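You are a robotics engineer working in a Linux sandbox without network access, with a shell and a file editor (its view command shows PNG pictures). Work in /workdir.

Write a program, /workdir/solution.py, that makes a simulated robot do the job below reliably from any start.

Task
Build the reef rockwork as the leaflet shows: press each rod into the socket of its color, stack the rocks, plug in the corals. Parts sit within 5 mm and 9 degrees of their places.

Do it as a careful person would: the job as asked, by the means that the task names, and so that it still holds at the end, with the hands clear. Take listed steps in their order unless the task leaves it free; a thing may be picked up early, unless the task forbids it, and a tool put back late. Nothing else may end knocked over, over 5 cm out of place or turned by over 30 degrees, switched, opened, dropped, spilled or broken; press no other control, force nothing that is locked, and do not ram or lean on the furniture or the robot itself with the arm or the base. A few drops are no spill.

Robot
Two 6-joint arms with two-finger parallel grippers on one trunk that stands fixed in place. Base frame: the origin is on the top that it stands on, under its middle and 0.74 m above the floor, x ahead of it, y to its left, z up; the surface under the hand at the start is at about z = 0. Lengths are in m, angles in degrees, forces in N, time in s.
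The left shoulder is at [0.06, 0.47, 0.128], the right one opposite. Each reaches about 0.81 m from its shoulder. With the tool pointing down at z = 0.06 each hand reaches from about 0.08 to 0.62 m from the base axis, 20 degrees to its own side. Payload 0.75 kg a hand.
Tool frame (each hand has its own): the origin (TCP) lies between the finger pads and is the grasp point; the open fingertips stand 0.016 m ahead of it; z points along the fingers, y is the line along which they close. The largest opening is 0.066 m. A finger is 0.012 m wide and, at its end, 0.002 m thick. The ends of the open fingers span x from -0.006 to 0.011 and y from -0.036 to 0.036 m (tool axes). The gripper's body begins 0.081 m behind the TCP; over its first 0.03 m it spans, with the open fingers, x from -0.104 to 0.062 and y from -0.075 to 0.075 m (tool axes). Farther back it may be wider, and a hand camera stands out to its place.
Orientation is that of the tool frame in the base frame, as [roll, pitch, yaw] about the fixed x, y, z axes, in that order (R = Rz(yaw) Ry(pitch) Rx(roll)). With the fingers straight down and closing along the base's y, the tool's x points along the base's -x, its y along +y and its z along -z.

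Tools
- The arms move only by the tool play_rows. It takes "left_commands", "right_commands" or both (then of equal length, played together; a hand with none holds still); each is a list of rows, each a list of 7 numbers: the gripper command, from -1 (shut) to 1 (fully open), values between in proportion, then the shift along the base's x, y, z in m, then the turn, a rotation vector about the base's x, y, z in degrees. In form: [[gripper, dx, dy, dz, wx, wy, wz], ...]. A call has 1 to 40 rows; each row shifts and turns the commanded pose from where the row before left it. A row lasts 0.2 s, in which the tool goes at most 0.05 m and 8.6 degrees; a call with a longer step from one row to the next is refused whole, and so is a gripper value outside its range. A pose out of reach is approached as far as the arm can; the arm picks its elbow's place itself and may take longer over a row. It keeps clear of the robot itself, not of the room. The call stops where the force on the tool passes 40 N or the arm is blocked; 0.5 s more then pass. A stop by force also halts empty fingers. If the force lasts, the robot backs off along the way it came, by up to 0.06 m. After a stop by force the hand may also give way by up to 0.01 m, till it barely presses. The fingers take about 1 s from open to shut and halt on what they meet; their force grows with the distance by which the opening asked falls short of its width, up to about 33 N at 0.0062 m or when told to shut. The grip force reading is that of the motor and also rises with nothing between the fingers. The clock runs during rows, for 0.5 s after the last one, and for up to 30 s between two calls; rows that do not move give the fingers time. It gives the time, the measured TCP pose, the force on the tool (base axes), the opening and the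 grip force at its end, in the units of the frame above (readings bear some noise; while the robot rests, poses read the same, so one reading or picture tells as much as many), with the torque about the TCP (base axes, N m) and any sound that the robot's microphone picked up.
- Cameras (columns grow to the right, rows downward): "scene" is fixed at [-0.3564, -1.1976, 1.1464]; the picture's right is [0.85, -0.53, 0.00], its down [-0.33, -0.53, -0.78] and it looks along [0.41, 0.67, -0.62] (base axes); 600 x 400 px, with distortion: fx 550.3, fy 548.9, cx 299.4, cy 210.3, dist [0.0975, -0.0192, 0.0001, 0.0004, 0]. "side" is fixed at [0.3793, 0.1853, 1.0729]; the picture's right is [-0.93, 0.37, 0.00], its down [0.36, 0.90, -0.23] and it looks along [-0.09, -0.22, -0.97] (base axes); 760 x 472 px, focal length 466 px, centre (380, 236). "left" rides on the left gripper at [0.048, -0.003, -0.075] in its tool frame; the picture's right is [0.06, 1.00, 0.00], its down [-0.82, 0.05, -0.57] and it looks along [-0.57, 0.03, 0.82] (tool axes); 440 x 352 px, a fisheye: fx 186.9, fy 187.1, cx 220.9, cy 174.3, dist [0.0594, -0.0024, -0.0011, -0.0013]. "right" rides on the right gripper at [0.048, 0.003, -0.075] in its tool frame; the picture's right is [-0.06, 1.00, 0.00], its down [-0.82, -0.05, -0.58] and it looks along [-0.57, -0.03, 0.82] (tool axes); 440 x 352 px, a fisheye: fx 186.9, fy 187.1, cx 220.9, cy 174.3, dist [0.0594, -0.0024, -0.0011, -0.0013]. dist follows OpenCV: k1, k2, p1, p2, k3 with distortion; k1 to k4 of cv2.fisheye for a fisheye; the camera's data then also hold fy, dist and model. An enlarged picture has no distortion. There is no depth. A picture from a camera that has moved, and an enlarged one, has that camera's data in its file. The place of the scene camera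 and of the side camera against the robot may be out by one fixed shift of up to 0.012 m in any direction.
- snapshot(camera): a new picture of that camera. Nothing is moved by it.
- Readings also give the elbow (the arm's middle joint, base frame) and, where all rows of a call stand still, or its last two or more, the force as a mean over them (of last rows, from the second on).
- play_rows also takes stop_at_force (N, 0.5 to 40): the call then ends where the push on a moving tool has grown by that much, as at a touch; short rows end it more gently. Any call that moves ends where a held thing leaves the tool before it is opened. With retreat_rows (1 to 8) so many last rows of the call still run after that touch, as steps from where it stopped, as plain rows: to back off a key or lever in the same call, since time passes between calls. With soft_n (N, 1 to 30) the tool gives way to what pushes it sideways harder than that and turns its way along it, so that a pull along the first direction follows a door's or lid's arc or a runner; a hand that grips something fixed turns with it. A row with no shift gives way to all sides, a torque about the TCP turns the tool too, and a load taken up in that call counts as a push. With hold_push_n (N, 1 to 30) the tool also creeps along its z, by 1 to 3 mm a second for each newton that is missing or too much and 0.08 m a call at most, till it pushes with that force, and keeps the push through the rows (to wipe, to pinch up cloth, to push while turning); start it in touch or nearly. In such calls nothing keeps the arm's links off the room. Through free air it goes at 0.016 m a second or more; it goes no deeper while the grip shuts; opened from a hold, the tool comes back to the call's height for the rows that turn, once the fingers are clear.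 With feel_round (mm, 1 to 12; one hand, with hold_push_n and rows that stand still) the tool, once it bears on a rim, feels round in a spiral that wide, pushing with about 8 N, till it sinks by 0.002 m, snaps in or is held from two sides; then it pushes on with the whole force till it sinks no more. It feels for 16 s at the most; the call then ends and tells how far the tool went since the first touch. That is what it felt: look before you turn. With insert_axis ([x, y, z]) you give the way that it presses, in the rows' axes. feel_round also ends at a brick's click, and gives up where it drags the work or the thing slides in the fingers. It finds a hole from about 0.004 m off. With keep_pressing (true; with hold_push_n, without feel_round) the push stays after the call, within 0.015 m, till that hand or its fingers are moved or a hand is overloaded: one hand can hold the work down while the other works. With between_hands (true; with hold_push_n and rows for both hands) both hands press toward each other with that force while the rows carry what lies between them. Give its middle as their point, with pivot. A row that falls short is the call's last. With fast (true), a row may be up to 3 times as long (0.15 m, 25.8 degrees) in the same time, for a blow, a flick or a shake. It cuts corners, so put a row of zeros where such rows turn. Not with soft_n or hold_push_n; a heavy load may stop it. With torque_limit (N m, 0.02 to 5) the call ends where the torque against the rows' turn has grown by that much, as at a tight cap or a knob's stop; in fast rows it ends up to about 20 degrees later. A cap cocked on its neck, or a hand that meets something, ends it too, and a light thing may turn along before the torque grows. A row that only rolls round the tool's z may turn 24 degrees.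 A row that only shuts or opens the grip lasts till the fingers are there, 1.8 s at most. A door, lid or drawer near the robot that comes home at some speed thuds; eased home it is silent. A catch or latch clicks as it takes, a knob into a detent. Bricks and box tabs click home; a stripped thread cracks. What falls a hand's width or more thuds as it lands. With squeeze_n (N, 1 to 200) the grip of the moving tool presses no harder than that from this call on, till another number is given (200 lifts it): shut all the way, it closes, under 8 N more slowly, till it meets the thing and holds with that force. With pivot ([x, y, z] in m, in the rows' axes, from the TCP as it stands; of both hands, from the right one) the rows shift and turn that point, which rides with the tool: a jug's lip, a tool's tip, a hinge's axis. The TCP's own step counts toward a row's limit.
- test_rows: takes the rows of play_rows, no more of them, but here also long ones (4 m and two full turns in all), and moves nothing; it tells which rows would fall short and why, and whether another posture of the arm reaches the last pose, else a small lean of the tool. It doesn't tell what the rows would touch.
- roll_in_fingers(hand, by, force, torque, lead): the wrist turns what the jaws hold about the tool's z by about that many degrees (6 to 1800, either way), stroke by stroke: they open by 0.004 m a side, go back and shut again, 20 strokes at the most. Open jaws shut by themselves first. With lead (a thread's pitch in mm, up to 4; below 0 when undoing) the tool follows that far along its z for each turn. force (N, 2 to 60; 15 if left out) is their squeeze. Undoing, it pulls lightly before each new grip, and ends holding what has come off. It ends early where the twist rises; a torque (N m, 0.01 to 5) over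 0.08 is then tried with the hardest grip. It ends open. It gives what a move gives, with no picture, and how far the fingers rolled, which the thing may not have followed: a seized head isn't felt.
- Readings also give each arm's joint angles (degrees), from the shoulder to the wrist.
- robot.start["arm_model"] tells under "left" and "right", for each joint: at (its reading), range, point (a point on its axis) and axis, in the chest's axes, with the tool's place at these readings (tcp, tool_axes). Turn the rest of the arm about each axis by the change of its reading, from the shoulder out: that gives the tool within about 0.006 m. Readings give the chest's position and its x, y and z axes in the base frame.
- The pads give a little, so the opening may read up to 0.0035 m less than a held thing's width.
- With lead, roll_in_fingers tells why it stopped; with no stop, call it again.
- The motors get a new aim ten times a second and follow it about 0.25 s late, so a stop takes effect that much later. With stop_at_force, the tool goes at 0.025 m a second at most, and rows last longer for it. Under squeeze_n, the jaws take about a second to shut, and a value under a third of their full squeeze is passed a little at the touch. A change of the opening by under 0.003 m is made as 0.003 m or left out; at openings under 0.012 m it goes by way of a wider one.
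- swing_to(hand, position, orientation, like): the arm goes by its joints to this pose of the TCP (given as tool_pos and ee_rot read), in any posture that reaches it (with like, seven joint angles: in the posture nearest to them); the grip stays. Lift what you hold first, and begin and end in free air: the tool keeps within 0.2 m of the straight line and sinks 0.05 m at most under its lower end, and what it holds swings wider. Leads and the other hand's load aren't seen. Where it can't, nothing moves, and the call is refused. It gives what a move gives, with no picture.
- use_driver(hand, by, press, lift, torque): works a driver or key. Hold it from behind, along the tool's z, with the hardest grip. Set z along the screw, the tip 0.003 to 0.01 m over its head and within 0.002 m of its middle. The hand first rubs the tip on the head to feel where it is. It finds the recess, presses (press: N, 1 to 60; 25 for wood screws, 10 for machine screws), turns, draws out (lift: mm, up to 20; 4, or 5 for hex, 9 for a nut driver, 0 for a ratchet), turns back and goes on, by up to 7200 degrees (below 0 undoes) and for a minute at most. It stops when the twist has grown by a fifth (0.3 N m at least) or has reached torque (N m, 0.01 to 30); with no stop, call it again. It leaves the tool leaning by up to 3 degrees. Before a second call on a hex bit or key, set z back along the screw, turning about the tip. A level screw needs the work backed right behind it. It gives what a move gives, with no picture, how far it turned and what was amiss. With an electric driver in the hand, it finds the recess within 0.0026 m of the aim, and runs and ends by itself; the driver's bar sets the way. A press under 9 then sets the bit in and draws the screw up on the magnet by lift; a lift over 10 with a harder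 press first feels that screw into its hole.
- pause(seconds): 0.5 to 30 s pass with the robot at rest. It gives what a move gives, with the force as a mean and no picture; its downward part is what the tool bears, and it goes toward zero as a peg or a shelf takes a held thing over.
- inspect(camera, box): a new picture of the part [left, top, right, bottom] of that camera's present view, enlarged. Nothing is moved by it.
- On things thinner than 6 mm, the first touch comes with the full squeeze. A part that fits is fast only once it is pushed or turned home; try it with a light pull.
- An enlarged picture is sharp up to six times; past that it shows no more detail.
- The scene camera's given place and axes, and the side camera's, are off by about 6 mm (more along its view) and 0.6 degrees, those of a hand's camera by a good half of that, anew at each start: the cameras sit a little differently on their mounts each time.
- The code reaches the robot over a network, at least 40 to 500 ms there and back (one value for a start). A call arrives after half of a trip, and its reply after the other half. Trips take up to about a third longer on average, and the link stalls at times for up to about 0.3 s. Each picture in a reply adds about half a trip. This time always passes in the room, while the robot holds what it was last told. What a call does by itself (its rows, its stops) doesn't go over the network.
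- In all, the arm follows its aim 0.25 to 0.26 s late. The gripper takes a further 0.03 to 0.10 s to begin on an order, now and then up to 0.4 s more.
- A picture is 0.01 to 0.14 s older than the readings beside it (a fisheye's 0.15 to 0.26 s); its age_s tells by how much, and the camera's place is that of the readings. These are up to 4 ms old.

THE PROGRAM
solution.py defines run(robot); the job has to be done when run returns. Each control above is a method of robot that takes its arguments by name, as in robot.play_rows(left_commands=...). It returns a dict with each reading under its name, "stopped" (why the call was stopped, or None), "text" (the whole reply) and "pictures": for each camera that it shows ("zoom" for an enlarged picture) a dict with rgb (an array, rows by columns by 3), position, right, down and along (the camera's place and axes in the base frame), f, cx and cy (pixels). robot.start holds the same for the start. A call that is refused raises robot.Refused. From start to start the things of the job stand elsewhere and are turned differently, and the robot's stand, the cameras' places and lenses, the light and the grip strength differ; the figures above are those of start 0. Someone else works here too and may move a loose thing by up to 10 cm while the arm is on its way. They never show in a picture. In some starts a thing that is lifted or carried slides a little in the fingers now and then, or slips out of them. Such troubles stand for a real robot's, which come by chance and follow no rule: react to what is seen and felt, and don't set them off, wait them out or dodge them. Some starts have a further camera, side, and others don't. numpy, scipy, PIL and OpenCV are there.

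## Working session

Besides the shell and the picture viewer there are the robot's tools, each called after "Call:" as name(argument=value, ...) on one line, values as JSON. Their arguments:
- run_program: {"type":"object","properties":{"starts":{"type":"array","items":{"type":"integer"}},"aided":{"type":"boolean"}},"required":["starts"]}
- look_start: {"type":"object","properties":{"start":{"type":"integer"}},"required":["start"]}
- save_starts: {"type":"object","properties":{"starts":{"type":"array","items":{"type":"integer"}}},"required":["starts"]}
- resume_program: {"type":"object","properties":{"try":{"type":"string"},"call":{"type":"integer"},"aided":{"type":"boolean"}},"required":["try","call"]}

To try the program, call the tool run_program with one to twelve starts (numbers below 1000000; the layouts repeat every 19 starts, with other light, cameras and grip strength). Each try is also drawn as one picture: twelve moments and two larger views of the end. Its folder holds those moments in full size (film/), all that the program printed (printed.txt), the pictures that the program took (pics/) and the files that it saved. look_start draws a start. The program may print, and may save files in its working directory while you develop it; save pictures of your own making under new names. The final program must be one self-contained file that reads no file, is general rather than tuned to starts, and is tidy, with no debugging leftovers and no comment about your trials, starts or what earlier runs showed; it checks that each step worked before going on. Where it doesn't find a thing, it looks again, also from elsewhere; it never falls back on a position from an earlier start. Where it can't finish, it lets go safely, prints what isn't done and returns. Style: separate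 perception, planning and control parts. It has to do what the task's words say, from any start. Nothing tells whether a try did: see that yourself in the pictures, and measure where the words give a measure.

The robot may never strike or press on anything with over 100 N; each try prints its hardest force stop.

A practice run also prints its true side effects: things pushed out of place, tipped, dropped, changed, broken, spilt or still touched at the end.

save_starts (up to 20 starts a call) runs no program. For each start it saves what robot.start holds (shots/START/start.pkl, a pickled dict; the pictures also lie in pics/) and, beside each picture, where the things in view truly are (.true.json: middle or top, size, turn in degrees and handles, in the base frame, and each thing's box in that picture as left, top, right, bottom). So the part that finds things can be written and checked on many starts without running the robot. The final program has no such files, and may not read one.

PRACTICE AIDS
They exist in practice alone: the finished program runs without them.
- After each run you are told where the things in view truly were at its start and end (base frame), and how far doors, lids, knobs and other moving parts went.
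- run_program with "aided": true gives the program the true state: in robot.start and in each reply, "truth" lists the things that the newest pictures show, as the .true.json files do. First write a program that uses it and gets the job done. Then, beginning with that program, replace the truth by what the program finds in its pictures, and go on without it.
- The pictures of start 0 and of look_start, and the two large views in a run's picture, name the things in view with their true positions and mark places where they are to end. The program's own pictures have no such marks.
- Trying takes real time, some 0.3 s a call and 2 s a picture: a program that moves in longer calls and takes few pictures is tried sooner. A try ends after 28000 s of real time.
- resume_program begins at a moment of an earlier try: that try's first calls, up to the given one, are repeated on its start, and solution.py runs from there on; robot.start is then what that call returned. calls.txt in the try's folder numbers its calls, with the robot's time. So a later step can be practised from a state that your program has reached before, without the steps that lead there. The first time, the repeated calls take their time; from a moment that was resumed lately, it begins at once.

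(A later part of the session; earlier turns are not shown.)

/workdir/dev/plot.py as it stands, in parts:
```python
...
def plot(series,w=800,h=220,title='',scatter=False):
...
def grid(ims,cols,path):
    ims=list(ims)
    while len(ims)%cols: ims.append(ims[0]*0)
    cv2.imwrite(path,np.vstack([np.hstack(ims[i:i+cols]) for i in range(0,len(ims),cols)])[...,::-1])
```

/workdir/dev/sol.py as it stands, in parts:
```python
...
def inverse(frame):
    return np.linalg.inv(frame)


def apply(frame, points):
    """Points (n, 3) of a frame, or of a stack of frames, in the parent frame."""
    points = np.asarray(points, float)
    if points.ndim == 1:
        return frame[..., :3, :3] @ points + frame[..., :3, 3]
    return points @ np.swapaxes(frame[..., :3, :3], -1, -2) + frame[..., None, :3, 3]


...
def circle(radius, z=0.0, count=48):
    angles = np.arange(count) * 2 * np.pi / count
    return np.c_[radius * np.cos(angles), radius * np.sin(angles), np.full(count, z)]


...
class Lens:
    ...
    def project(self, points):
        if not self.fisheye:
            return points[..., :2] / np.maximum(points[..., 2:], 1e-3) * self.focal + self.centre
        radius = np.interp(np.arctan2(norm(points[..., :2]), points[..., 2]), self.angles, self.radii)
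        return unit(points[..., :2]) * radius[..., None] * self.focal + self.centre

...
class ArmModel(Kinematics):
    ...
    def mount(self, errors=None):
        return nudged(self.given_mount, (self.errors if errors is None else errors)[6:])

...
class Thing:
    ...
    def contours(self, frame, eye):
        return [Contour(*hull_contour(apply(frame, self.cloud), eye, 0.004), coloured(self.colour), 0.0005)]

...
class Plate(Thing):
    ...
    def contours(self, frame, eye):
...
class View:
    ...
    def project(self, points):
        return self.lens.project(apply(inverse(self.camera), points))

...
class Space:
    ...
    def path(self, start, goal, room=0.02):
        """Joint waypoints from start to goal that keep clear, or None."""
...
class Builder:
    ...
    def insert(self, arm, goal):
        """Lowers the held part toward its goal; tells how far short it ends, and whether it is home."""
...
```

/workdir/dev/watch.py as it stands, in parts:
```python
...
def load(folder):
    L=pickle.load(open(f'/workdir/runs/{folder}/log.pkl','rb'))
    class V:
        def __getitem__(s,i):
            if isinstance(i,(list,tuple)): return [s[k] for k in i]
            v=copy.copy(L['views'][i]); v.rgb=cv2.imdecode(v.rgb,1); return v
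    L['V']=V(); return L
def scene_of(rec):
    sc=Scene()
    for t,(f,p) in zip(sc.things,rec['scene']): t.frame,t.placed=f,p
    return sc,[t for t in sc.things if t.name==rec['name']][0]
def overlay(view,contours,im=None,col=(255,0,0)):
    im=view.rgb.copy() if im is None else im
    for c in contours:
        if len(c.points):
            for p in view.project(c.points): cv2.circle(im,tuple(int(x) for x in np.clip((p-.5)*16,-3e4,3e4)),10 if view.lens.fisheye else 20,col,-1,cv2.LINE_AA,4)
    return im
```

```bash
cd /workdir && cat runs/022_start334/trace.txt | cut -c1-420 | sed -n 150,260p
```

```text
 375  805  built orange rod a0.99 s0.53 n80 d [-0.5 -0.1  0.7] err [-5.   2.8  0.7] tilt 0/0 [96, 97]
 375  805  built yellow rod a0.76 s0.30 n45 d [0.  0.3 0.2] err [-3.9  3.5  0.2] tilt 0/0 [96, 97]
 377  810  held a0.94 s0.80 n132 gap 26.9 d [ 0.   0.1 -0.1] [-0.6  0.1  0.1] err [-3.7  2.9 -1.3] tilt 0/1 yaw -179 98
 378  812  settle [-0.6  0.3 -1.3]
 389  829  down [-0.6  0.3 48.7] 0:-0(0.0 -0.3 44.7) 0:0(-0.1 0.2 40.8) 0:-0(0.1 -0.5 28.5) 0:-1(-0.1 -0.4 15.6) 0:-1(0.4 -0.7 11.2) 0:1(-0.1 0.2 7.3) 0:0(0.1 -0.3 2.8) 0:3(0.1 -0.0 -0.7) 0:11(0.2 -0.2 -0.8) 5:2(0.3 -0.2 -0.7) 0:-4(0.4 -0.3 -0.6)
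 394  837  plate a0.98 s0.50 n623 err [-3.8  3.1  0. ] tilt 0/0 yaw 1 [99, 100]
 394  837  built long arch rock a0.72 s1.00 n332 d [ 0.4  0.7 -0.9] err [-4.   3.2 -0.9] tilt 0/0 yaw -179 [99, 100]
 394  837  check True 0.7 -0.9 0.3 TRUE [-0.4 -0.4  0. ] t0 y-180
 394  837 == pink rock real 927
 394  837  carry left pitch -0 roll 0  0s
 398  846  track pink rock a0.94 s1.00 n276 d [-0.5 -0.6 -3.3] err [-5.6  4.7 -3.3] tilt 0/0 yaw 1 [101, 102]
 398  846  track plate a0.58 s0.26 n240 d [-1.  1.  0.] err [-4.8  4.1  0. ] tilt 0/0 yaw 3 [101, 102]
 398  846  carry left pitch -0 roll 0  0s
 400  850  close a0.99 s1.00 n138 d [0.1 0.2 0.5] err [-5.4  4.9 -2.9] tilt 0/0 yaw 1 103
 402  855  settle [-0.2 -0.8 -0. ]
 406  862  held a0.94 s0.72 n99 gap 46.8 d [-1.  -0.5 -0.1] [ 0.2 -0.3 -0.2] err [-4.9  5.1 -2.6] tilt 0/0 yaw -0 104
 410  870  plate a0.86 s0.15 n152 err [-3.7  3.1  0. ] tilt 0/0 yaw 1 [105, 106]
 410  870  built orange rod a1.00 s0.27 n45 d [-0.2 -0.   0.6] err [-4.5  2.9  0.6] tilt 0/0 [105, 106]
 412  874  held a0.98 s0.72 n99 gap 46.8 d [ 0.1 -0.1 -0.1] [ 0.2  0.  -0. ] err [-5.9  3.8 -1.7] tilt 1/1 yaw -0 107
 416  883  settle [-0.   0.5  0.1]
 425  896  down [-0.   0.5 20.1] 0:1(0.4 -0.3 16.6) 0:-0(0.7 -0.5 12.6) 0:2(0.5 0.0 8.9) 0:1(1.3 -0.5 5.1) 0:1(1.1 -0.4 1.8) 0:4(0.8 0.1 -1.4) 0:11(0.8 0.1 -1.4) 5:1(0.9 0.1 -1.3) 0:-2(1.0 0.0 -1.2)
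 430  904  plate a0.93 s0.31 n324 err [-4.2  3.4  0. ] tilt 0/0 yaw 1 [108, 109]
 430  904  built pink rock a0.97 s1.00 n276 d [ 0.9  1.  -1.3] err [-5.4  3.9 -1.3] tilt 0/0 yaw 1 [108, 109]
 430  904  check True 1.5 -1.3 0.3 TRUE [0.2 1.2 0. ] t0 y0
 430  904 == grey rock real 1012
 430  904  carry left pitch 10 roll 0  0s
 434  914  track grey rock a0.85 s1.00 n276 d [-0.9  0.5 -2.9] err [-8.2  5.2 -2.9] tilt 0/0 yaw 0 [110, 111]
 434  914  carry left pitch 10 roll 0  0s
 436  918  close a0.96 s1.00 n138 d [-0.  -0.1 -0.8] err [-8.3  5.1 -3.7] tilt 0/0 yaw 1 112
 438  923  settle [-0.9  0.7 -0.8]
 442  930  held a0.88 s0.67 n93 gap 47.3 d [-0.1 -0.9 -0.6] [ 0.1 -0.3 -0.3] err [-7.7  4.8 -3.8] tilt 0/0 yaw 1 113
 446  941  plate a0.92 s0.17 n198 err [-3.1  3.6  0. ] tilt 0/0 yaw 1 [114, 115]
 446  941  built green rod a1.00 s0.34 n52 d [-0.3 -0.3 -0.1] err [-2.4  3.5 -0.1] tilt 0/0 [114, 115]
 448  944  held a0.92 s0.67 n93 gap 47.3 d [ 0.2  0.  -0.3] [-0.   0.  -0.2] err [-2.1  3.1 -2.2] tilt 0/1 yaw 1 116
 452  954  settle [ 0.3  1.  -0.6]
 467  976  down [ 0.3  1.  23.4] 0:2(0.6 0.8 21.1) 0:0(1.0 0.4 19.4) 0:1(1.1 0.4 17.3) 0:1(1.1 -0.2 15.8) 0:0(0.8 0.2 13.3) 0:1(1.0 0.2 11.3) 0:1(0.7 0.2 9.3) 0:1(0.7 0.2 7.8) 0:0(0.9 0.1 5.0) 0:2(0.8 -0.1 2.7) 0:1(1.1 -0.2 0.3) 0:7(1.0 -0.5 -1.2) 0:9(1.2 -0.6 -1.3) 5:6(1.2 -0.7 -1.3) 0:-1(1.4 -0.5 -1.2)
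 472  983  plate a0.96 s0.15 n182 err [-3.7  4.   0. ] tilt 0/0 yaw 1 [117, 118]
 472  983  built grey rock a0.97 s1.00 n276 d [ 1.4  0.2 -1.5] err [-2.8  3.  -1.5] tilt 0/0 yaw 1 [117, 118]
 472  983  check True 1.6 -1.5 0.3 TRUE [-0.6  2.5 -0. ] t0 y0
 472  983 == teal staghorn coral real 1120
 472  983  carry right pitch 45 roll 0  1s
 477 1000  track teal staghorn coral a0.87 s1.00 n150 d [-0.8 -1.2 -1.9] err [-2.   4.1 -2.4] tilt 0/0 [119, 120]
 477 1000  track holder a0.92 s0.62 n130 d [-2.3 -4.  -4.1]  [119, 120]
 477 1000  track orange polyp coral a0.53 s0.46 n73 d [-0.4 -7.7 -0.4] err [-0.9 -3.2 -0.4] tilt 0/0 [119, 120]
 477 1000  carry right pitch 45 roll 0  1s
 480 1006  close a0.90 s1.00 n89 d [0.5 0.2 0.2] err [-1.4  4.2 -2.2] tilt 0/0 121
 484 1016  settle [-0.5  0.6 -0.8]
 488 1023  held a0.86 s0.58 n59 gap 24.4 d [ 0.3  0.  -1. ] [-0.1  0.1  0.2] err [-1.5  5.  -1.6] tilt 1/1 122
 492 1035  plate a0.91 s0.18 n205 err [-3.  3.  0.] tilt 0/0 yaw 1 [123, 124]
 492 1035  built pink rock a0.91 s0.71 n197 d [ 0.1 -0.2  0.3] err [-4.1  3.3 -0.9] tilt 0/0 yaw 1 [123, 124]
 494 1039  held a0.86 s0.58 n59 gap 24.4 d [ 0.4  0.1 -1.4] [-0.  -0.2  0.1] err [-3.9  1.1  0.7] tilt 1/0 125
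 498 1048  settle [-0.2 -0.2  0.2]
 504 1058  down [-0.2 -0.2 19.2] 0:1(0.0 -0.2 15.4) 0:1(-0.3 0.3 11.9) 0:7(-0.2 1.5 11.4) 5:4(-0.5 0.8 11.1) 10:11(-0.7 0.5 10.6) 0:1(-1.1 1.0 10.6)
 504 1058 PRINT teal staghorn coral: it does not go in
 505 1060 ** moved pink rock [0.228, 0.185, 0.106] -82.0 0 -> [0.227, 0.184, 0.119] -81.0 1
 506 1062 ** moved pink rock [0.227, 0.184, 0.119] -81.0 1 -> [0.315, 0.123, 0.14] -68.0 6
 508 1066 ** moved pink rock [0.314, 0.123, 0.141] -68.0 6 -> [0.195, 0.186, 0.177] -66.0 6
 509 1066  plate a0.06 s0.17 n207 err [-1.6 19.7  0. ] tilt 0/0 yaw 1 [126, 127]
 509 1066  built pink rock a0.01 s0.79 n196 d [ 0.9 -1.1 -0.8] err [ 28.8   0.2 -72.7] tilt 0/6 yaw -16 [126, 127]
 509 1066  supports FAIL
 509 1066 PRINT teal staghorn coral: looking for the plate
 510 1071 ** moved pink rock [0.196, 0.186, 0.177] -66.0 6 -> [0.28, 0.05, 0.165] -88.0 20
 513 1073  track plate a0.62 s0.63 n805 d [-0.2 -0.2  0. ] err [-3.3  2.9  0. ] tilt 0/0 yaw 1 [128, 129]
 513 1073 locate plate None  1s [128, 129]
 514 1079 ** moved pink rock [0.279, 0.048, 0.165] -88.0 20 -> [0.176, 0.206, 0.169] -87.0 10
 516 1082 ** moved pink rock [0.176, 0.206, 0.17] -87.0 10 -> [0.224, 0.175, 0.138] -70.0 3
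 517 1082  plate a0.09 s0.18 n217 err [-1.9  7.2  0. ] tilt 0/0 yaw 1 [130, 131]
 517 1082  built pink rock a0.10 s0.71 n196 d [-0.1  1.4  1.6] err [ -0.4  13.6 -31.3] tilt 0/3 yaw -13 [130, 131]
 517 1082  supports FAIL
 517 1082 PRINT teal staghorn coral: looking for the plate
 518 1088 ** moved pink rock [0.224, 0.175, 0.138] -70.0 3 -> [0.234, 0.146, 0.181] -154.0 32
 521 1091  track plate a0.67 s0.69 n857 d [0.2 0.  0. ] err [-3.1  2.9  0. ] tilt 0/0 yaw 1 [132, 133]
 522 1097 ** moved pink rock [0.229, 0.144, 0.179] -153.0 32 -> [0.318, 0.113, 0.13] -86.0 12
 524 1100 ** moved pink rock [0.318, 0.113, 0.13] -86.0 12 -> [0.186, 0.189, 0.16] -61.0 5
 525 1100  plate a0.05 s0.20 n250 err [-11.3  15.4  -0. ] tilt 0/0 yaw 1 [134, 135]
 525 1100  built pink rock a0.05 s0.81 n223 d [ 1.8 -1.5 -1.6] err [ 39.4  -3.4 -56.5] tilt 0/5 yaw -21 [134, 135]
 525 1100  supports FAIL
 525 1100 PRINT teal staghorn coral: looking for the plate
 525 1100 PRINT teal staghorn coral: the right arm cannot get a view of the plate
 526 1106 ** moved pink rock [0.186, 0.189, 0.16] -61.0 5 -> [0.082, 0.195, 0.042] -44.0 4
 527 1106  held a0.58 s0.56 n57 gap 24.1 d [ 0.3 -0.1 -0.2] [ 0.1  0.6 -0. ] err [-3.5  0.4  2.1] tilt 1/2 136
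 528 1109 ** moved pink rock [0.081, 0.195, 0.041] -44.0 4 -> [0.08, 0.2, 0.016] -46.0 1
 530 1113  down [-4.3  2.3 36.3] 0:-2(-3.9 -0.8 35.8) 0:1(-4.0 -1.4 36.0)
 532 1117 == teal staghorn coral real 1273
 532 1117  carry left pitch 20 roll 0  1s
 537 1135  track teal staghorn coral a0.82 s1.00 n147 d [-1.3 -0.8 -0.7] err [-5.2  0.6  1.8] tilt 0/1 [137, 138]
 537 1135  track plate a0.64 s0.64 n639 d [-0.9 -0.6  0. ] err [-3.9  2.3  0. ] tilt 0/0 yaw 1 [137, 138]
 537 1135 locate plate None  1s [137, 138]
 537 1135  carry left pitch 20 roll 0  1s
 540 1144  close a0.92 s1.00 n76 d [ 0.4  0.8 -0.3] err [-4.8  1.4  1.4] tilt 0/1 139
 543 1150  settle [-0.6  0.5 -0.2]
 546 1158 ** moved pink rock [0.081, 0.197, 0.016] -46.0 0 -> [0.082, 0.197, 0.07] -46.0 0
 547 1158  held a1.00 s0.38 n28 gap 24.1 d [-8.   0.3 -2.4] [  0.  -20.6  -0. ] err [-2.5  4.5  3.8] tilt 20/0 140
 548 1164 ** moved pink rock [0.082, 0.196, 0.07] -46.0 0 -> [0.326, 0.216, 0.137] 22.0 8
 550 1168 ** moved pink rock [0.326, 0.216, 0.137] 22.0 8 -> [0.172, 0.152, 0.121] -9.0 2
 551 1168  plate a0.15 s0.19 n226 err [-4.3  3.2  0. ] tilt 0/0 yaw 1 [141, 142]
 551 1168  built pink rock a0.05 s0.63 n175 d [ 0.9 -0.5  0.1] err [ 51.9  34.  -14.8] tilt 0/2 yaw -73 [141, 142]
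 551 1168  supports FAIL
 551 1168 PRINT teal staghorn coral: looking for the plate
 552 1174 ** moved pink rock [0.172, 0.152, 0.12] -9.0 2 -> [0.171, 0.096, 0.158] -65.0 13
 554 1178 ** moved pink rock [0.171, 0.096, 0.158] -65.0 13 -> [0.237, 0.11, 0.167] -16.0 14
 555 1178  track plate a0.66 s0.60 n745 d [0.5 0.8 0. ] err [-3.5  3.1  0. ] tilt 0/0 yaw 1 [143, 144]
 556 1183 ** moved pink rock [0.238, 0.111, 0.167] -16.0 14 -> [0.165, 0.116, 0.127] -3.0 7
 558 1188 ** moved pink rock [0.165, 0.116, 0.127] -3.0 7 -> [0.27, 0.21, 0.123] 6.0 16
 559 1188  plate a0.12 s0.12 n133 err [-4.6  7.7  0. ] tilt 0/0 yaw 0 [145, 146]
 559 1188  built pink rock a0.03 s0.51 n141 d [-0.  -1.4  0.7] err [-46.4 -24.  -17.3] tilt 0/16 yaw -88 [145, 146]
 559 1188  supports FAIL
 559 1188 PRINT teal staghorn coral: looking for the plate
 560 1193 ** moved pink rock [0.27, 0.21, 0.123] 6.0 16 -> [0.222, 0.071, 0.156] -36.0 7
 562 1197 ** moved pink rock [0.223, 0.07, 0.157] -36.0 7 -> [0.251, 0.135, 0.164] 11.0 14
 563 1197  track plate a0.56 s0.53 n635 d [0.2 0.6 0. ] err [-3.3  3.6  0. ] tilt 0/0 yaw 1 [147, 148]
```

```bash
cd /workdir && grep -E "==|down|check|END|PRINT|moved|!!|held" runs/022_start19/trace.txt | cut -c1-520 | sed -n 20,120p
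```

```text
 194  361  check True 0.0 0.0 0.0 TRUE [-0.9  0.6  1. ] t0
 194  361 == green rod real 406
 204  377 !! None ['heard: snap']
 205  378  down [0.1 0.4 6.1] 0:2(-0.0 0.3 2.8) 0:3(0.1 -0.5 0.2) 0:9(1.1 -1.8 0.0) 5:8(0.8 -1.9 0.1) 10:12(0.2 -1.1 -1.2) 0:-0(0.5 -0.9 -1.2)
 210  385  check True 0.0 0.0 0.0 TRUE [-0.9  0.6  0. ] t0
 210  385 == white rock real 429
 214  399 ** moved white rock [0.56, -0.303, 0.021] 79.0 0 -> [0.56, -0.349, 0.021] 77.0 0
 215  399 ** moved white rock [0.56, -0.349, 0.021] 77.0 0 -> [0.561, -0.391, 0.021] 74.0 0
 217  403 PRINT white rock: it has moved
 218  405 == white rock real 448
 230  423  held a0.80 s0.72 n100 gap 53.9 d [ 0.6  0.3 -0.8] [ 0.4  0.4 -0.9] err [ 2.5 -1.1 -1.8] tilt 2/0 yaw 1 70
 236  434  held a0.82 s0.73 n101 gap 53.9 d [ 0.1  0.1 -0.2] [-0.1 -0.  -0.2] err [ 1.2 -1.3 -1.8] tilt 1/2 yaw 1 73
 263  466  down [-0.2 -0.6 91.6] 0:0(-0.6 -0.3 88.0) 0:-0(-0.7 -0.8 85.1) 0:0(-0.9 -0.7 82.4) 0:1(-0.6 0.1 71.2) 0:0(-0.8 0.3 60.6) 0:2(-0.6 0.2 50.9) 0:2(-0.7 0.0 41.2) 0:1(-0.7 0.1 31.7) 0:2(-0.5 0.3 22.4) 0:2(-0.6 0.2 13.0) 0:0(-0.4 0.2 11.5) 0:0(-0.6 0.1 9.9) 0:1(-0.6 0.2 8.5) 0:1(-0.5 0.2 6.9) 0:0(-0.6 0.3 5.7) 0:1(-0.6 0.3 4.8) 0:0(-0.5 0.0 3.1) 0:1(-0.6 0.2 1.7) 0:1(-0.7 0.2 0.6) 0:0(-0.6 0.1 -0.9) 0:-1(-0.5 0.3 -2.2) 0:2(-0.6 0.4 -3.0) 0:-4(-0.7 0.4 -3.1)
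 268  472  check True 2.7 -1.5 4.1 TRUE [0.1 0.6 0. ] t0 y4
 268  472 == beige rock real 533
 281  494  held a0.89 s0.75 n104 gap 53.1 d [0.9 0.8 0.4] [ 0.1  0.6 -0.1] err [ 2.   0.4 -1.5] tilt 1/0 yaw -0 79
 287  504  held a0.91 s0.76 n105 gap 53.1 d [ 0.2 -0.1 -0.3] [ 0.3  0.1 -0.2] err [ 1.9 -1.7 -1.5] tilt 1/1 yaw 1 82
 303  524  down [-0.4  0.2 60.2] 0:-0(-0.5 0.1 56.7) 0:-0(-0.2 -0.1 54.0) 0:-0(-0.4 -0.6 50.3) 0:0(-0.3 -0.5 39.3) 0:-0(-0.3 -0.5 28.3) 0:1(-0.2 -0.5 16.8) 0:0(-0.1 -1.0 5.9) 0:0(-0.5 -1.2 3.2) 0:0(-0.3 -1.0 0.9) 0:4(-0.2 -0.9 -1.7) 0:6(-0.1 -0.8 -1.9) 5:10(0.0 -0.7 -2.0) 0:-2(-0.3 -1.2 -1.7)
 308  530  check True 0.8 -1.0 0.8 TRUE [-0.7 -1.2  0. ] t0 y0
 308  530 == purple rock real 598
 323  558  held a0.88 s0.70 n96 gap 51.9 d [ 0.4 -0.7 -0.6] [ 0.1  0.2 -0.4] err [ 2.6  0.  -1.4] tilt 1/1 yaw -0 88
 329  570  held a0.89 s0.73 n101 gap 51.0 d [ 0.1 -0.9  6.9] [ 2.3 -1.7 -2.8] err [ 3.3 -0.1 -1.2] tilt 3/4 yaw 0 91
 345  590  down [ 0.7  0.3 75.3] 0:0(0.3 -0.0 69.6) 0:0(-0.1 -0.6 62.6) 0:1(-0.9 -0.7 48.9) 0:0(-0.8 -0.7 37.0) 0:1(-1.1 -0.7 24.9) 0:0(-0.7 -1.0 13.4) 0:0(-0.7 -1.0 10.5) 0:-0(-0.3 -0.7 7.4) 0:1(-0.7 -1.3 3.1) 0:-1(-0.6 -1.1 -0.1) 0:2(-0.5 -0.9 -1.2) 0:2(-0.5 -0.8 -1.4) 5:7(-0.2 -0.5 -1.5) 0:-1(-0.4 -0.6 -1.4)
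 350  595  check True 1.2 -1.6 0.9 TRUE [-1.3  1.6  0. ] t0 y0
 350  595 == long arch rock real 673
 365  627  held a0.93 s0.80 n132 gap 26.7 d [ 0.6 -0.4  0. ] [-0.1 -0.1  0.2] err [ 2.3 -0.9 -1.6] tilt 1/1 yaw -0 97
 371  640  held a0.89 s0.79 n131 gap 26.7 d [ 0.2 -0.   0.3] [-0.2 -0.6  0.2] err [ 3.1 -0.5 -2.3] tilt 1/0 yaw 1 100
 388  662  down [ 0.4  0.5 50.1] 0:-1(1.7 0.3 45.1) 0:2(1.7 0.0 42.1) 0:5(1.4 -0.3 41.3) 0:7(1.3 -0.2 39.9) 0:-0(1.9 1.5 28.7) 0:2(0.9 1.4 19.3) 0:2(0.5 1.3 8.2) 0:4(0.2 0.8 7.0) 0:4(0.2 0.7 6.7) 5:4(0.6 0.6 5.0) 5:7(-0.0 0.1 3.6) 5:9(0.1 0.0 3.1) 0:4(-0.1 0.0 2.9)
 393  668  check True 1.5 -2.0 0.3 TRUE [-1.1 -1.1  0. ] t0 y0
 393  668 == pink rock real 770
 407  690  held a0.95 s0.68 n94 gap 47.0 d [ 1.5 -0.  -0.8] [ 0.3  0.1 -0.2] err [ 2.9 -2.  -1.2] tilt 1/0 yaw -1 106
 413  702  held a0.96 s0.71 n98 gap 46.7 d [ 2.3 -0.2  2. ] [ 1.4 -0.9 -0.2] err [ 3.1 -1.1 -1.9] tilt 2/3 yaw 0 109
 426  718  down [-0.4  0.2 20.8] 0:1(-0.6 -0.3 17.3) 0:0(-0.6 -0.4 13.6) 0:1(-0.4 -0.3 10.4) 0:1(-0.8 0.2 5.9) 0:1(-0.7 -0.3 2.4) 0:1(-0.6 0.2 -1.7) 0:8(-0.7 -0.6 -1.9) 5:5(-0.7 -0.4 -1.8) 0:-2(-0.9 0.0 -1.3)
 431  724  check True 3.1 -2.4 2.2 TRUE [0.1 0.6 0. ] t0 y0
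 431  724 == grey rock real 840
 444  746  held a0.93 s0.72 n99 gap 47.3 d [0.9 0.3 0.4] [-0.1 -0.1  0.1] err [ 4.  -0.8 -1.4] tilt 1/1 yaw 1 115
 450  756  held a0.79 s0.72 n99 gap 47.0 d [ 0.1  0.3 -0.5] [-0.7 -1.  -0.5] err [ 3.6 -0.1 -1.6] tilt 1/2 yaw -1 118
 467  774  down [ 0.5  0.  24.8] 0:1(-0.1 -0.2 22.4) 0:1(-0.0 -0.2 20.6) 0:1(-0.2 -0.2 18.7) 0:1(-0.4 0.1 16.4) 0:4(-0.2 -0.3 15.4) 0:0(-0.4 0.2 12.8) 0:2(-0.2 -0.0 11.1) 0:2(0.1 0.3 8.8) 0:1(-0.0 0.2 6.9) 0:1(-0.4 0.5 4.3) 0:2(-0.0 0.5 2.4) 0:1(-0.3 0.4 -0.1) 0:8(-0.2 0.4 -1.4) 0:9(-0.2 0.3 -1.4) 5:12(-0.2 0.4 -1.4) 0:-1(-0.2 0.3 -1.4)
 472  780  check True 0.8 -1.3 1.2 TRUE [-1.3  1.6  0. ] t0 y0
 472  780 == teal staghorn coral real 922
 486  808  held a0.90 s0.45 n40 gap 24.4 d [ 0.8 -0.1 -0.2] [-0.   0.2  0. ] err [ 2.9 -0.9 -0.6] tilt 1/1 124
 492  817  held a0.92 s0.44 n39 gap 24.4 d [ 0.2 -0.  -0.3] [ 0.1  0.3 -0. ] err [ 3.  -1.3 -0.3] tilt 1/1 127
 511  840  down [-0.4  0.  18.8] 0:2(0.0 0.4 15.4) 0:0(0.4 0.6 11.7) 0:7(0.5 0.8 9.9) 0:8(0.7 1.4 9.9) 5:5(0.7 1.0 9.6) 10:9(0.9 0.6 7.9) 10:10(0.6 0.1 5.0) 10:11(0.3 -0.1 3.3) 10:11(0.6 0.0 1.5) 10:13(0.4 0.2 0.1) 10:16(0.4 0.2 0.0) 15:19(0.5 0.2 0.1) 20:26(0.6 0.1 -0.0) 25:31(0.6 -0.0 -0.1) 30:36(0.6 -0.1 -0.2) 0:5(0.5 0.1 -0.0)
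 516  846  check True 0.3 -0.8 0.3 TRUE [-0.2 -1.7  0.5] t0
 516  846 == orange polyp coral real 1027
 531  870  held a0.97 s0.45 n34 gap 24.1 d [-0.2 -0.5 -0.2] [ 0.7  0.2 -0.2] err [ 3.1 -0.9 -0.5] tilt 1/2 133
 537  879  held a1.00 s0.45 n34 gap 24.1 d [ 0.1 -0.1 -0.1] [ 0.3  0.1 -0.1] err [ 2.8 -0.7 -0.9] tilt 1/2 136
 555  903  down [ 0.   0.7 19.7] 0:1(-0.1 0.5 16.3) 0:1(-0.2 -0.4 13.3) 0:5(-0.4 -0.2 9.6) 0:7(0.3 0.1 8.0) 0:7(0.4 0.3 7.6) 5:6(0.3 0.2 7.0) 10:10(-0.1 -0.7 1.3) 5:13(-0.0 -0.6 1.3) 10:15(0.0 -0.6 1.3) 15:19(0.0 -0.6 1.3) 20:25(0.2 -0.7 1.2) 25:32(0.2 -0.7 1.1) 30:39(0.3 -0.8 1.0) 0:-0(0.1 -0.6 1.5)
 560  909  check False 0.1 3.5 0.2 TRUE [-1.1 -0.3  4. ] t1
 560  909 == orange polyp coral real 1131
 578  944  down [0.4 0.2 3.1] 0:7(0.7 0.0 2.3) 5:8(0.2 0.8 0.3) 5:10(0.2 0.8 0.0) 10:14(0.3 0.8 0.0) 15:19(0.2 0.9 -0.1) 20:24(0.2 0.9 -0.1) 25:30(0.2 1.0 -0.1) 30:33(0.2 1.1 -0.1) 0:1(-0.4 0.9 -0.1)
 583  952  check True 1.1 0.6 0.4 TRUE [-1.4  0.7  1. ] t1
 583  952 == green brain coral real 1203
 598  987  held a1.00 s0.61 n54 gap 24.1 d [ 1.1  0.4 -0.1] [-0.2  0.6  0.6] err [ 2.2 -0.1  2.2] tilt 102/100 145
 604  998  held a0.95 s0.60 n55 gap 24.1 d [ 0.4  0.  -1. ] [-0.1  0.4  0.2] err [ 4.7 -2.4  0.1] tilt 3/1 148
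 612 1010  down [-0.4  0.8 18.6] 0:2(-0.8 0.1 14.8) 0:5(-0.8 1.2 14.7) 5:5(-0.6 0.3 14.4) 10:8(-0.7 0.3 14.3) 0:-0(-0.6 0.1 14.3)
 612 1010 PRINT green brain coral: it does not go in
 619 1020  held a0.89 s0.60 n55 gap 24.1 d [ 0.3  0.  -0.7] [-0.   0.2  0. ] err [ 5.  -3.8  0.4] tilt 3/2 151
 641 1049  down [-0.3  1.  20.9] 0:2(0.0 0.2 17.4) 0:2(-0.4 -0.8 14.1) 0:2(0.6 -0.6 13.2) 0:2(0.6 -0.6 13.1) 5:6(1.5 -1.5 8.5) 0:3(1.6 -1.4 8.5) 5:5(1.9 -1.2 8.5) 10:10(1.8 -1.7 8.1) 15:11(1.7 -2.4 4.8) 10:12(1.8 -2.1 1.3) 5:9(1.8 -1.8 1.0) 10:13(1.9 -1.7 0.1) 10:14(2.0 -1.5 0.1) 15:17(1.1 -1.6 -0.6) 20:21(1.6 -1.5 -2.9) 20:22(1.6 -1.5 -3.0) 25:29(1.5 -1.4 -3.2) 0:-1(1.1 -2.1 -2.6)
 646 1055  check True 0.3 0.2 0.5 TRUE [-0.3  1.9  0.5] t0
 646 1055 == green brain coral real 1380
 662 1087  down [-0.1 -0.2  0.2] 0:8(0.3 -0.7 0.2) 5:7(0.3 -0.9 0.3) 10:9(0.2 -0.2 0.1) 15:15(0.2 0.0 -0.2) 20:19(0.3 0.0 -0.3) 25:25(0.6 0.3 -0.5) 30:25(0.3 0.5 -0.7) 0:0(0.1 0.4 -0.6)
 667 1094  check True 0.2 -0.4 0.0 TRUE [-0.3  1.9  0.5] t0
 668 1100 END orange rod [ 0.4 -0.4  0. ] t0
 668 1100 END yellow rod [0.8 0.4 0. ] t0
 668 1100 END green rod [0. 1. 0.] t0
 668 1100 END white rock [ 0.4 -0.4  0. ] t0 y4
 668 1100 END beige rock [ 1.1 -0.5  0. ] t0 y0
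 668 1100 END purple rock [-0.3  1.9  0. ] t0 y0
 668 1100 END long arch rock [-0.5  0.2  0. ] t0 y0
 668 1100 END pink rock [ 1.4 -0.   0. ] t0 y0
 668 1100 END grey rock [-0.7  2.9  0. ] t0 y0
 668 1100 END teal staghorn coral [ 0.4 -0.4  0.5] t0
 668 1100 END orange polyp coral [-1.4  0.7  1. ] t1
 668 1100 END green brain coral [-0.3  1.9  0.5] t0
```

```bash
cd /workdir && tail -3 runs/022_start19/printed.txt; cat dev/plot.py | head -40; cat > /tmp/v1.py <<'E'
import sys; sys.path.insert(0,'/workdir/dev')
from watch import *
L=load('022_start19')
ims=[]
for i in (127,136,145,148):
    r=[r for r in L['fits'] if r['kind']=='held' and r['views']==[i]][0]
    sc,t=scene_of(r); v=L['V'][i]
    im=overlay(v,t.contours(r['fit'].frame,v.eye))
    ims.append(cv2.resize(im,(560,560)))
cv2.imwrite('/tmp/a.png',np.vstack([np.hstack(ims[:2]),np.hstack(ims[2:])])[...,::-1])
E
python3 /tmp/v1.py
```

```text
217 white rock: it has moved
612 green brain coral: it does not go in
calls 668 real 1442 cpu 127
import cv2,numpy as np
COL=[(255,0,0),(0,0,255),(0,150,0),(200,0,200),(0,150,200),(0,0,0)]
def plot(series,w=800,h=220,title='',scatter=False):
    im=np.full((h,w,3),255,np.uint8)
    series=[(np.arange(len(s)),np.asarray(s)) if not isinstance(s,tuple) else s for s in series]
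    xs=np.concatenate([s[0] for s in series]); ys=np.concatenate([s[1] for s in series])
    x0,x1,y0,y1=xs.min(),xs.max(),ys.min(),ys.max()
    f=lambda x,y:np.c_[45+(x-x0)/(x1-x0+1e-12)*(w-55),h-12-(y-y0)/(y1-y0+1e-12)*(h-30)].astype(np.int32)
    for y in np.linspace(y0,y1,5):
        p=f(np.array([x0]),np.array([y]))[0]; cv2.line(im,(45,int(p[1])),(w,int(p[1])),(220,220,220)); cv2.putText(im,'%.3g'%y,(0,int(p[1])+4),0,.38,(0,0,0))
    for c,(x,y) in zip(COL*3,series):
        p=f(np.asarray(x),np.asarray(y))
        if not scatter: cv2.polylines(im,[p],False,c,1,cv2.LINE_AA)
        for q in p: cv2.circle(im,tuple(int(v) for v in q),2,c,-1)
    cv2.putText(im,title+'  x %.3g..%.3g'%(x0,x1),(60,12),0,.45,(0,0,0)); return im
def grid(ims,cols,path):
    ims=list(ims)
    while len(ims)%cols: ims.append(ims[0]*0)
    cv2.imwrite(path,np.vstack([np.hstack(ims[i:i+cols]) for i in range(0,len(ims),cols)])[...,::-1])
```

View /tmp/a.png

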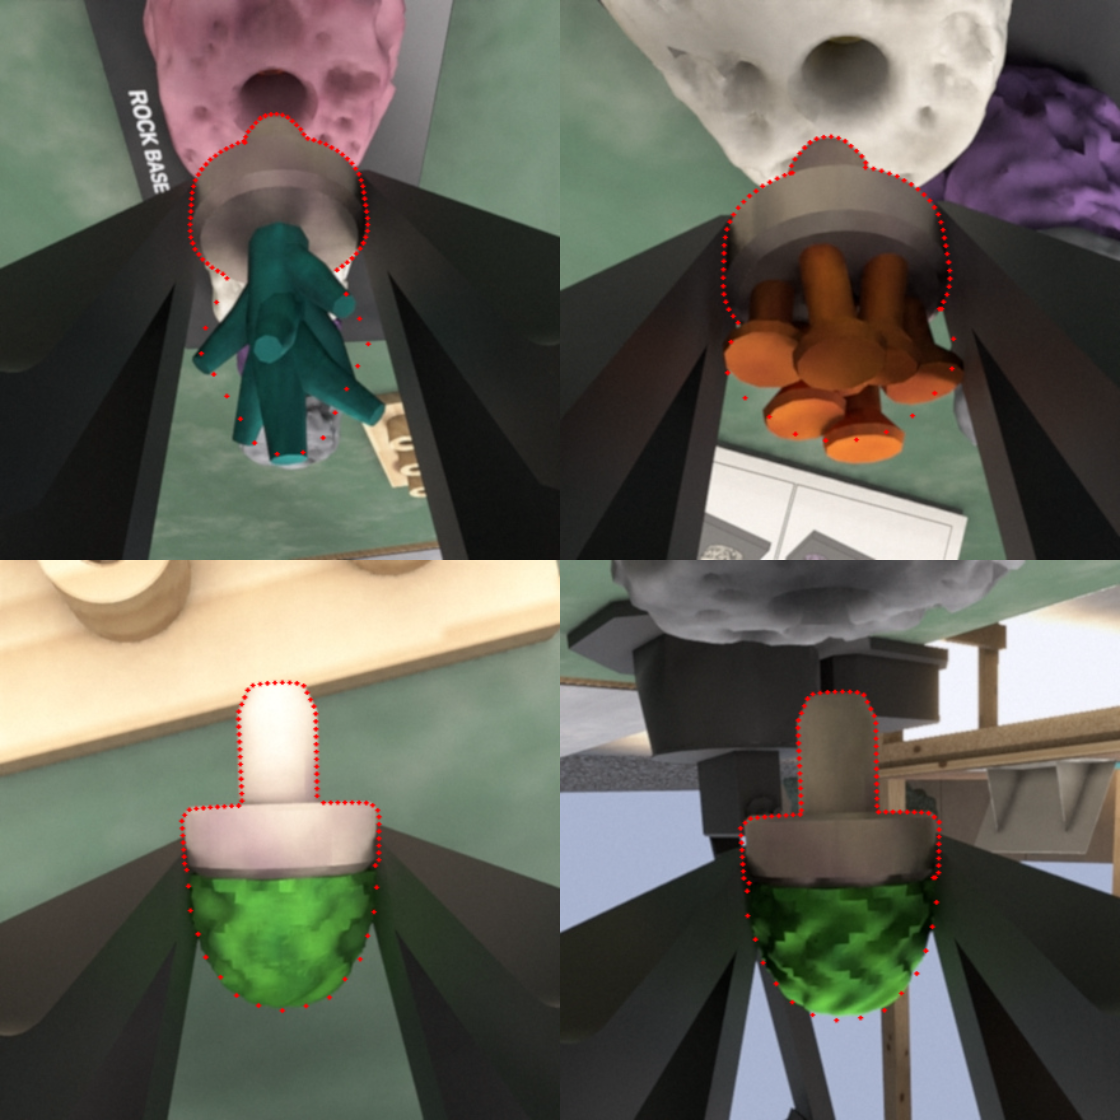

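```bash
cd /workdir && cat dev/src/25_camera.py dev/src/30_view.py; sed -n 1,80p dev/src/40_plate.py
```

```text
class Lens:
    """Maps between camera-frame directions and pixels (the first pixel's middle is 0.5, 0.5)."""

    def __init__(self, picture):
        self.focal = np.array([picture["f"], picture.get("fy", picture["f"])], float)
        self.centre = np.array([picture["cx"], picture["cy"]], float)
        self.size = np.array(picture["rgb"].shape[1::-1])
        self.fisheye = picture.get("model") == "fisheye"
        self.angles = np.linspace(0.0, 1.75, 400)
        if self.fisheye:
            terms = self.angles[:, None] ** np.array([2, 4, 6, 8])
            self.radii = self.angles * (1 + terms @ np.array(picture["dist"][:4]))

    def project(self, points):
        if not self.fisheye:
            return points[..., :2] / np.maximum(points[..., 2:], 1e-3) * self.focal + self.centre
        radius = np.interp(np.arctan2(norm(points[..., :2]), points[..., 2]), self.angles, self.radii)
        return unit(points[..., :2]) * radius[..., None] * self.focal + self.centre

    def rays(self, pixels):
        flat = (np.asarray(pixels, float) - self.centre) / self.focal
        angle = np.interp(norm(flat), self.radii, self.angles) if self.fisheye else np.arctan(norm(flat))
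        return np.concatenate([unit(flat) * np.sin(angle)[..., None], np.cos(angle)[..., None]], axis=-1)

    def shows(self, pixels, margin=0.0):
        return np.all((pixels > margin) & (pixels < self.size - margin), axis=-1)

    def silhouette(self, clouds):
        """Mask of the pixels that convex bodies cover, given as points in the camera's frame."""
        mask = np.zeros(self.size[::-1], np.uint8)
        shares = np.linspace(0.0, 1.0, 7)[:, None, None, None]
        for cloud in clouds:
            if len(cloud) <= 8:  # the lens bends long edges
                cloud = (cloud[:, None] * shares + cloud[None] * (1 - shares)).reshape(-1, 3)
            cloud = cloud[unit(cloud)[:, 2] > 0.05]
            if len(cloud):
                cv2.fillConvexPoly(mask, cv2.convexHull(np.clip(self.project(cloud), -2e4, 2e4).astype(np.int32)), 1)
        return mask


def camera_of(picture):
    """The camera's pose as the robot reports it."""
    left, _, right = np.linalg.svd(np.c_[picture["right"], picture["down"], picture["along"]])
    return pose(picture["position"], left @ right)


def tool_of(reply, side):
    """The tool's pose as the robot reports it."""
    return pose(reply[side + "_tool_pos"],
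                Rotation.from_euler("xyz", reply[side + "_ee_rot"], degrees=True).as_matrix())


class ArmModel(Kinematics):
    """An arm's kinematics with its hand camera and the corrections found by calibration."""

    def __init__(self, start, side):
        super().__init__(start["arm_model"][side], np.array(start["chest position"]))
        self.side = side
        self.outward = np.sign(self.shoulder[1])
        self.lens = Lens(start["pictures"][side])
        self.given_mount = inverse(tool_of(start, side)) @ camera_of(start["pictures"][side])
        self.errors = np.zeros(12)  # six joint offsets, then the camera's shift and turn
        self.cast = np.zeros(3, np.float32)  # undoes the camera's colour cast

    @property
    def offsets(self):
        return self.errors[:6]

    def slack(self, q):
        return super().slack(q - self.offsets)

    def mount(self, errors=None):
        return nudged(self.given_mount, (self.errors if errors is None else errors)[6:])

    def camera(self, motors, errors=None):
        """True camera pose(s) for the motors' readings."""
        errors = self.errors if errors is None else errors
        return self.forward(motors + errors[:6]) @ self.mount(errors)

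    def clear_pixels(self, lens, gap, load=None):
        """Mask of the pixels that show the room rather than the gripper, its load or the lens's rim."""
        bodies = gripper_corners(gap) + ([] if load is None else [load])
        mask = 1 - lens.silhouette([apply(inverse(self.mount()), body) for body in bodies])
        if lens.fisheye:
            rows, columns = np.indices(mask.shape)
            mask[(np.hypot(columns - lens.centre[0], rows - lens.centre[1]) > 208) | (rows > 315)] = 0
        return mask


def finger_spheres(gap):
    """Spheres (x, y, z, radius) in the tool frame that fill both wedge-shaped fingers."""
    spheres = []
    for z in (0.0135, 0.007, -0.001, -0.011, -0.023, -0.038, -0.056):
        back = (0.016 - z) / 0.085
        radius = np.clip(0.001 + 0.015 * back, 0.002, 0.011)
        for x in np.linspace(-0.003 - 0.033 * back + radius, 0.008 + 0.018 * back - radius, 3):
            spheres += [(x, side * (gap / 2 + 0.003 * back + radius), z, radius) for side in (-1, 1)]
    return np.array(spheres)


def gripper_corners(gap):
    """Corners of convex pieces, in the tool frame, that cover the fingers with a small margin."""
    pieces = []
    for side, span in itertools.product((-1, 1), ((0.018, -0.01), (-0.01, -0.035), (-0.035, -0.066))):
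        corners = []
        for z in span:
            back = (0.016 - z) / 0.085
            corners += [(x, side * (gap / 2 + y), z) for x in (-0.008 - 0.032 * back, 0.0125 + 0.017 * back)
                        for y in (-0.002, 0.005 + 0.034 * back)]
        pieces.append(np.array(corners))
    for side in (-1, 1):  # the sliders that carry them
        pieces.append(np.array(list(itertools.product(
            (-0.045, 0.018), (side * (gap / 2 + 0.012), side * (gap / 2 + 0.06)), (-0.045, -0.072)))))
    return pieces


def box_spheres(low, high, radius=0.009):
    """Spheres that cover the surface of a box."""
    low, high = np.add(low, radius / 2), np.subtract(high, radius / 2)
    axes = [np.linspace(a, b, int((b - a) / 0.028) + 2) for a, b in zip(low, high)]
    grid = np.array(list(itertools.product(*axes)))
    shell = grid[(np.isclose(grid, low) | np.isclose(grid, high)).any(axis=1)]
    return np.c_[shell, np.full(len(shell), radius)]


PALM_SPHERES = np.vstack([
    box_spheres((-0.034, -0.076, -0.112), (0.026, 0.076, -0.069)),    # the fingers' rail
    box_spheres((0.036, -0.010, -0.099), (0.062, 0.010, -0.077)),     # the fisheye camera
    box_spheres((-0.125, -0.028, -0.140), (-0.068, 0.028, -0.085)),   # the camera housing opposite
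    [(0.0, 0.0, z, 0.042) for z in (-0.13, -0.16, -0.2)]])            # the wrist
# =============================================================================
# Perception: pictures and colours
# =============================================================================

def tones_of(rgb):
    logs = np.log(np.asarray(rgb, np.float32) + 3.0)
    return np.stack([logs[..., 0] - logs[..., 1], logs[..., 2] - logs[..., 1], logs.mean(axis=-1)], axis=-1)


def tone_distance(tones, colour):
    """Squared distance from a colour, in its own spreads; shade and gloss change its saturation."""
    hue, brightness = np.float32(TONES[colour][:2]), TONES[colour][2]
    strength = np.clip(tones[..., :2] @ hue / (hue @ hue), 0.6, 1.7)
    spread = 0.04 + 0.1 * norm(hue) * strength
    return ((((tones[..., :2] - strength[..., None] * hue) ** 2).sum(axis=-1)) / spread ** 2
            + ((tones[..., 2] - brightness) / 0.5) ** 2)


def likeness(tones, *colours):
    """From 0 to 1: how much more the tones look like one of the colours than like anything else."""
    own = sum(np.exp(-0.5 * tone_distance(tones, colour)) for colour in colours)
    rival = 0.0 if "table" in colours else np.exp(-0.5 * tone_distance(tones, "table"))
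    return own / (own + rival + 0.01)


class View:
    """A hand camera's picture together with the arm's posture."""

    screens, load = (), None

    def __init__(self, picture, model, gap, screens=(), load=None):
        """The screens are blocks that were in the way; the load is a cloud of points in the tool frame."""
        self.rgb, self.lens, self.model = picture["rgb"], Lens(picture), model
        self.gap, self.screens, self.load = gap, screens, load
        self.motors = model.solve(camera_of(picture) @ inverse(model.given_mount))

    @property
    def camera(self):
        return self.model.camera(self.motors)

    @property
    def eye(self):
        return self.camera[:3, 3]

    @property
    def tool(self):
        return self.model.forward(self.motors + self.model.offsets)

    @cached_property
    def tones(self):
        return tones_of(cv2.GaussianBlur(self.rgb, (0, 0), 0.6)) + self.model.cast

    @cached_property
    def clear(self):
        return self.model.clear_pixels(self.lens, self.gap, self.load)

    def silhouette(self, clouds):
        return self.lens.silhouette([apply(inverse(self.camera), cloud) for cloud in clouds])

    def project(self, points):
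        return self.lens.project(apply(inverse(self.camera), points))

    def grain(self, point):
        """The size of a pixel at a point."""
        return norm(point - self.eye) / self.lens.focal[0]

    def rays(self, pixels):
        return self.lens.rays(pixels) @ self.camera[:3, :3].T

    def on_level(self, pixels, height):
        """Where the pixels' rays meet a horizontal plane."""
        rays = self.rays(pixels)
        return self.eye + rays * ((height - self.eye[2]) / np.minimum(rays[..., 2:], -1e-3))

    def sample(self, image, pixels):
        """Values of an image of this view at an (n, m, 2) array of pixels; zero outside it."""
        pixels = np.clip(pixels - 0.5, -9, 9999).astype(np.float32)
        return cv2.remap(np.asarray(image, np.float32), pixels, None, cv2.INTER_LINEAR)

    def shows(self, pixels):
        return self.sample(self.clear, pixels) > 0.99


def colour_cast(views):
    """What brings the table's tone in one camera's pictures to its reference."""
    spots = np.stack(np.meshgrid(np.arange(0.1, 0.45, 0.01), np.arange(-0.55, 0.55, 0.01), [0.0]), -1)[:, :, 0]
    tones = []
    for view in views:
        pixels = view.project(spots)
        steep = norm(spots[..., :2] - view.eye[:2]) < 0.8 * view.eye[2]
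        tones.append(tones_of(view.sample(view.rgb, pixels))[view.shows(pixels) & steep])
    tones = np.vstack(tones)
    greener = tones[:, :2].sum(axis=1) < np.percentile(tones[:, :2].sum(axis=1), 75)
    return np.float32(TONES["table"] - np.median(tones[greener], axis=0))
# =============================================================================
# Perception: the plate's rings, and the arms' calibration against them
# =============================================================================

def ring_spots(view, colour):
    """Points at the plate's height where the picture shows a ring-sized spot of this colour."""
    mask = ((likeness(view.tones, colour) > 0.5) & (view.clear > 0)).astype(np.uint8)
    spots = []
    for outline in cv2.findContours(mask, cv2.RETR_EXTERNAL, cv2.CHAIN_APPROX_NONE)[0]:
        if len(outline) >= 8:
            points = view.on_level(outline[:, 0] + 0.5, PLATE_SIZE[2])
            radii = norm(points - points.mean(axis=0))
            if 0.6 < radii.mean() / RING_RADIUS < 1.5 and radii.std() < 0.25 * radii.mean():
                spots.append(points.mean(axis=0))
    return spots


def find_rings(view):
    """The three rings' places, if the picture shows them in a row at the right distances."""
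    best, found = 0.02, None
    for spots in itertools.product(*(ring_spots(view, colour) for colour in SOCKET_X)):
        misfit = norm(apply(plate_through(np.array(spots)), SOCKETS) - spots).max()
        if misfit < best:
            best, found = misfit, np.array(spots)
    return found


def plate_through(rings):
    yaw = heading_of(rings[-1] - rings[0])
    return flat_pose(*(rings.mean(axis=0) - about(2, yaw) @ SOCKETS.mean(axis=0))[:2], yaw)


def ring_contour(frame, centre, colour, eye):
    return Contour(*rim_contour(frame, centre, RING_RADIUS, eye), coloured(colour), 0.0002, 0.004)


def ring_contours(colour):
    return lambda frame, eye: [ring_contour(frame, np.zeros(3), colour, eye)]


def ring_sightings(view):
    """For each ring that is seen well: the view, the socket's number and its direction from the camera."""
    rings, sightings = find_rings(view), []
    for index, colour in enumerate(SOCKET_X if rings is not None else ()):
        fit = fit_pose(ring_contours(colour), [view], pose(rings[index]), (0.01, 0.01, 0.01, 0, 0, 0), (0.004, 0.002))
        if fit.agreement > 0.7 and fit.seen > 0.7:
            sightings.append((view, index, unit(apply(inverse(view.camera), fit.frame[:3, 3]))))
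    return sightings


ERROR_SPREADS = np.r_[rad([1.0, 1.0, 1.0, 3.0, 3.0, 4.0]), 0.003, 0.003, 0.004, rad([0.35] * 3)]


def calibrate(models, sightings, plate):
    """Finds both arms' errors and the plate's pose; returns that and each sighting's miss."""
    groups = []
    for model in models:
        own = [sighting for sighting in sightings if sighting[0].model is model]
        groups.append((np.array([view.motors for view, _, _ in own]),
                       np.array([index for _, index, _ in own]), np.array([ray for _, _, ray in own])))

    def misses(state):
        sockets, result = apply(flat_pose(*state[24:]), SOCKETS), []
        for model, errors, (motors, indices, rays) in zip(models, state[:24].reshape(2, 12), groups):
            cameras = model.camera(motors, errors)
            local = np.einsum("nji,nj->ni", cameras[:, :3, :3], sockets[indices] - cameras[:, :3, 3])
            result.append(np.cross(local, rays)[:, :2])
        return np.vstack(result)

    state = np.r_[models[0].errors, models[1].errors, plate[:2, 3], heading_of(plate[:3, 0])]
    state = least_squares(lambda x: np.r_[misses(x).ravel() / 0.0004, x[:24] / np.tile(ERROR_SPREADS, 2)],
                          state, loss="soft_l1", x_scale="jac").x
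    models[0].errors, models[1].errors = state[:24].reshape(2, 12)
    return flat_pose(*state[24:]), norm(misses(state))
```

```bash
cd /workdir && cat > /tmp/v2.py <<'E'
import sys; sys.path.insert(0,'/workdir/dev')
from watch import *
import plot
ims=[]
for f in ('022_start19','022_start334','020_start61'):
    L=load(f)
    for side in ('left','right'):
        vs=[v for v in L['views'] if v.model.side==side and v.lens.fisheye and v.gap>0.065]
        v=L['V'][vs[-1].id if f!='x' else vs[0].id]
        print(f,side,np.degrees(v.model.errors[:6]).round(2),(v.model.errors[6:9]*1e3).round(2),np.degrees(v.model.errors[9:]).round(2))
        for s in (-1,1):
            P=np.array([(x,s*0.033,0.016) for x in (-0.006,0,0.006)])
            px=v.lens.project(apply(inverse(v.model.mount()),P))
            c=px[1].round().astype(int); crop=v.rgb[c[1]-20:c[1]+20,c[0]-20:c[0]+20]
            im=cv2.resize(crop,None,fx=7,fy=7,interpolation=cv2.INTER_CUBIC)
            for p in px: cv2.circle(im,tuple(int(x) for x in (p-c+20)*7),3,(255,0,0),-1)
            ims.append(im)
plot.grid(ims,4,'/tmp/a.png')
E
python3 /tmp/v2.py
```

```text
022_start19 left [-0.3  0.1  0.1  0.7 -1.1  2.9] [ 4.5 -0.4 -4.4] [0.  0.5 0. ]
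022_start19 right [ 0.5  0.3 -0.4 -1.4 -0.5  5.2] [ 1.5 -2.   0.5] [-0. -0.  0.]
022_start334 left [ 1.4  0.5  0.2 -1.4  2.4 -3.3] [ 2.5  2.1 -3. ] [ 0.  -0.1 -0. ]
022_start334 right [-0.3  0.   0.1  2.3 -0.4  1.8] [ 2.2  1.4 -6.2] [-0.2 -0.4 -0. ]Traceback (most recent call last):
  File "/tmp/v2.py", line 6, in <module>
    L=load(f)
  File "/workdir/dev/watch.py", line 136, in load
    L=pickle.load(open(f'/workdir/runs/{folder}/log.pkl','rb'))
                  ~~~~^^^^^^^^^^^^^^^^^^^^^^^^^^^^^^^^^^^^^^^^
FileNotFoundError: [Errno 2] No such file or directory: '/workdir/runs/020_start61/log.pkl'
```

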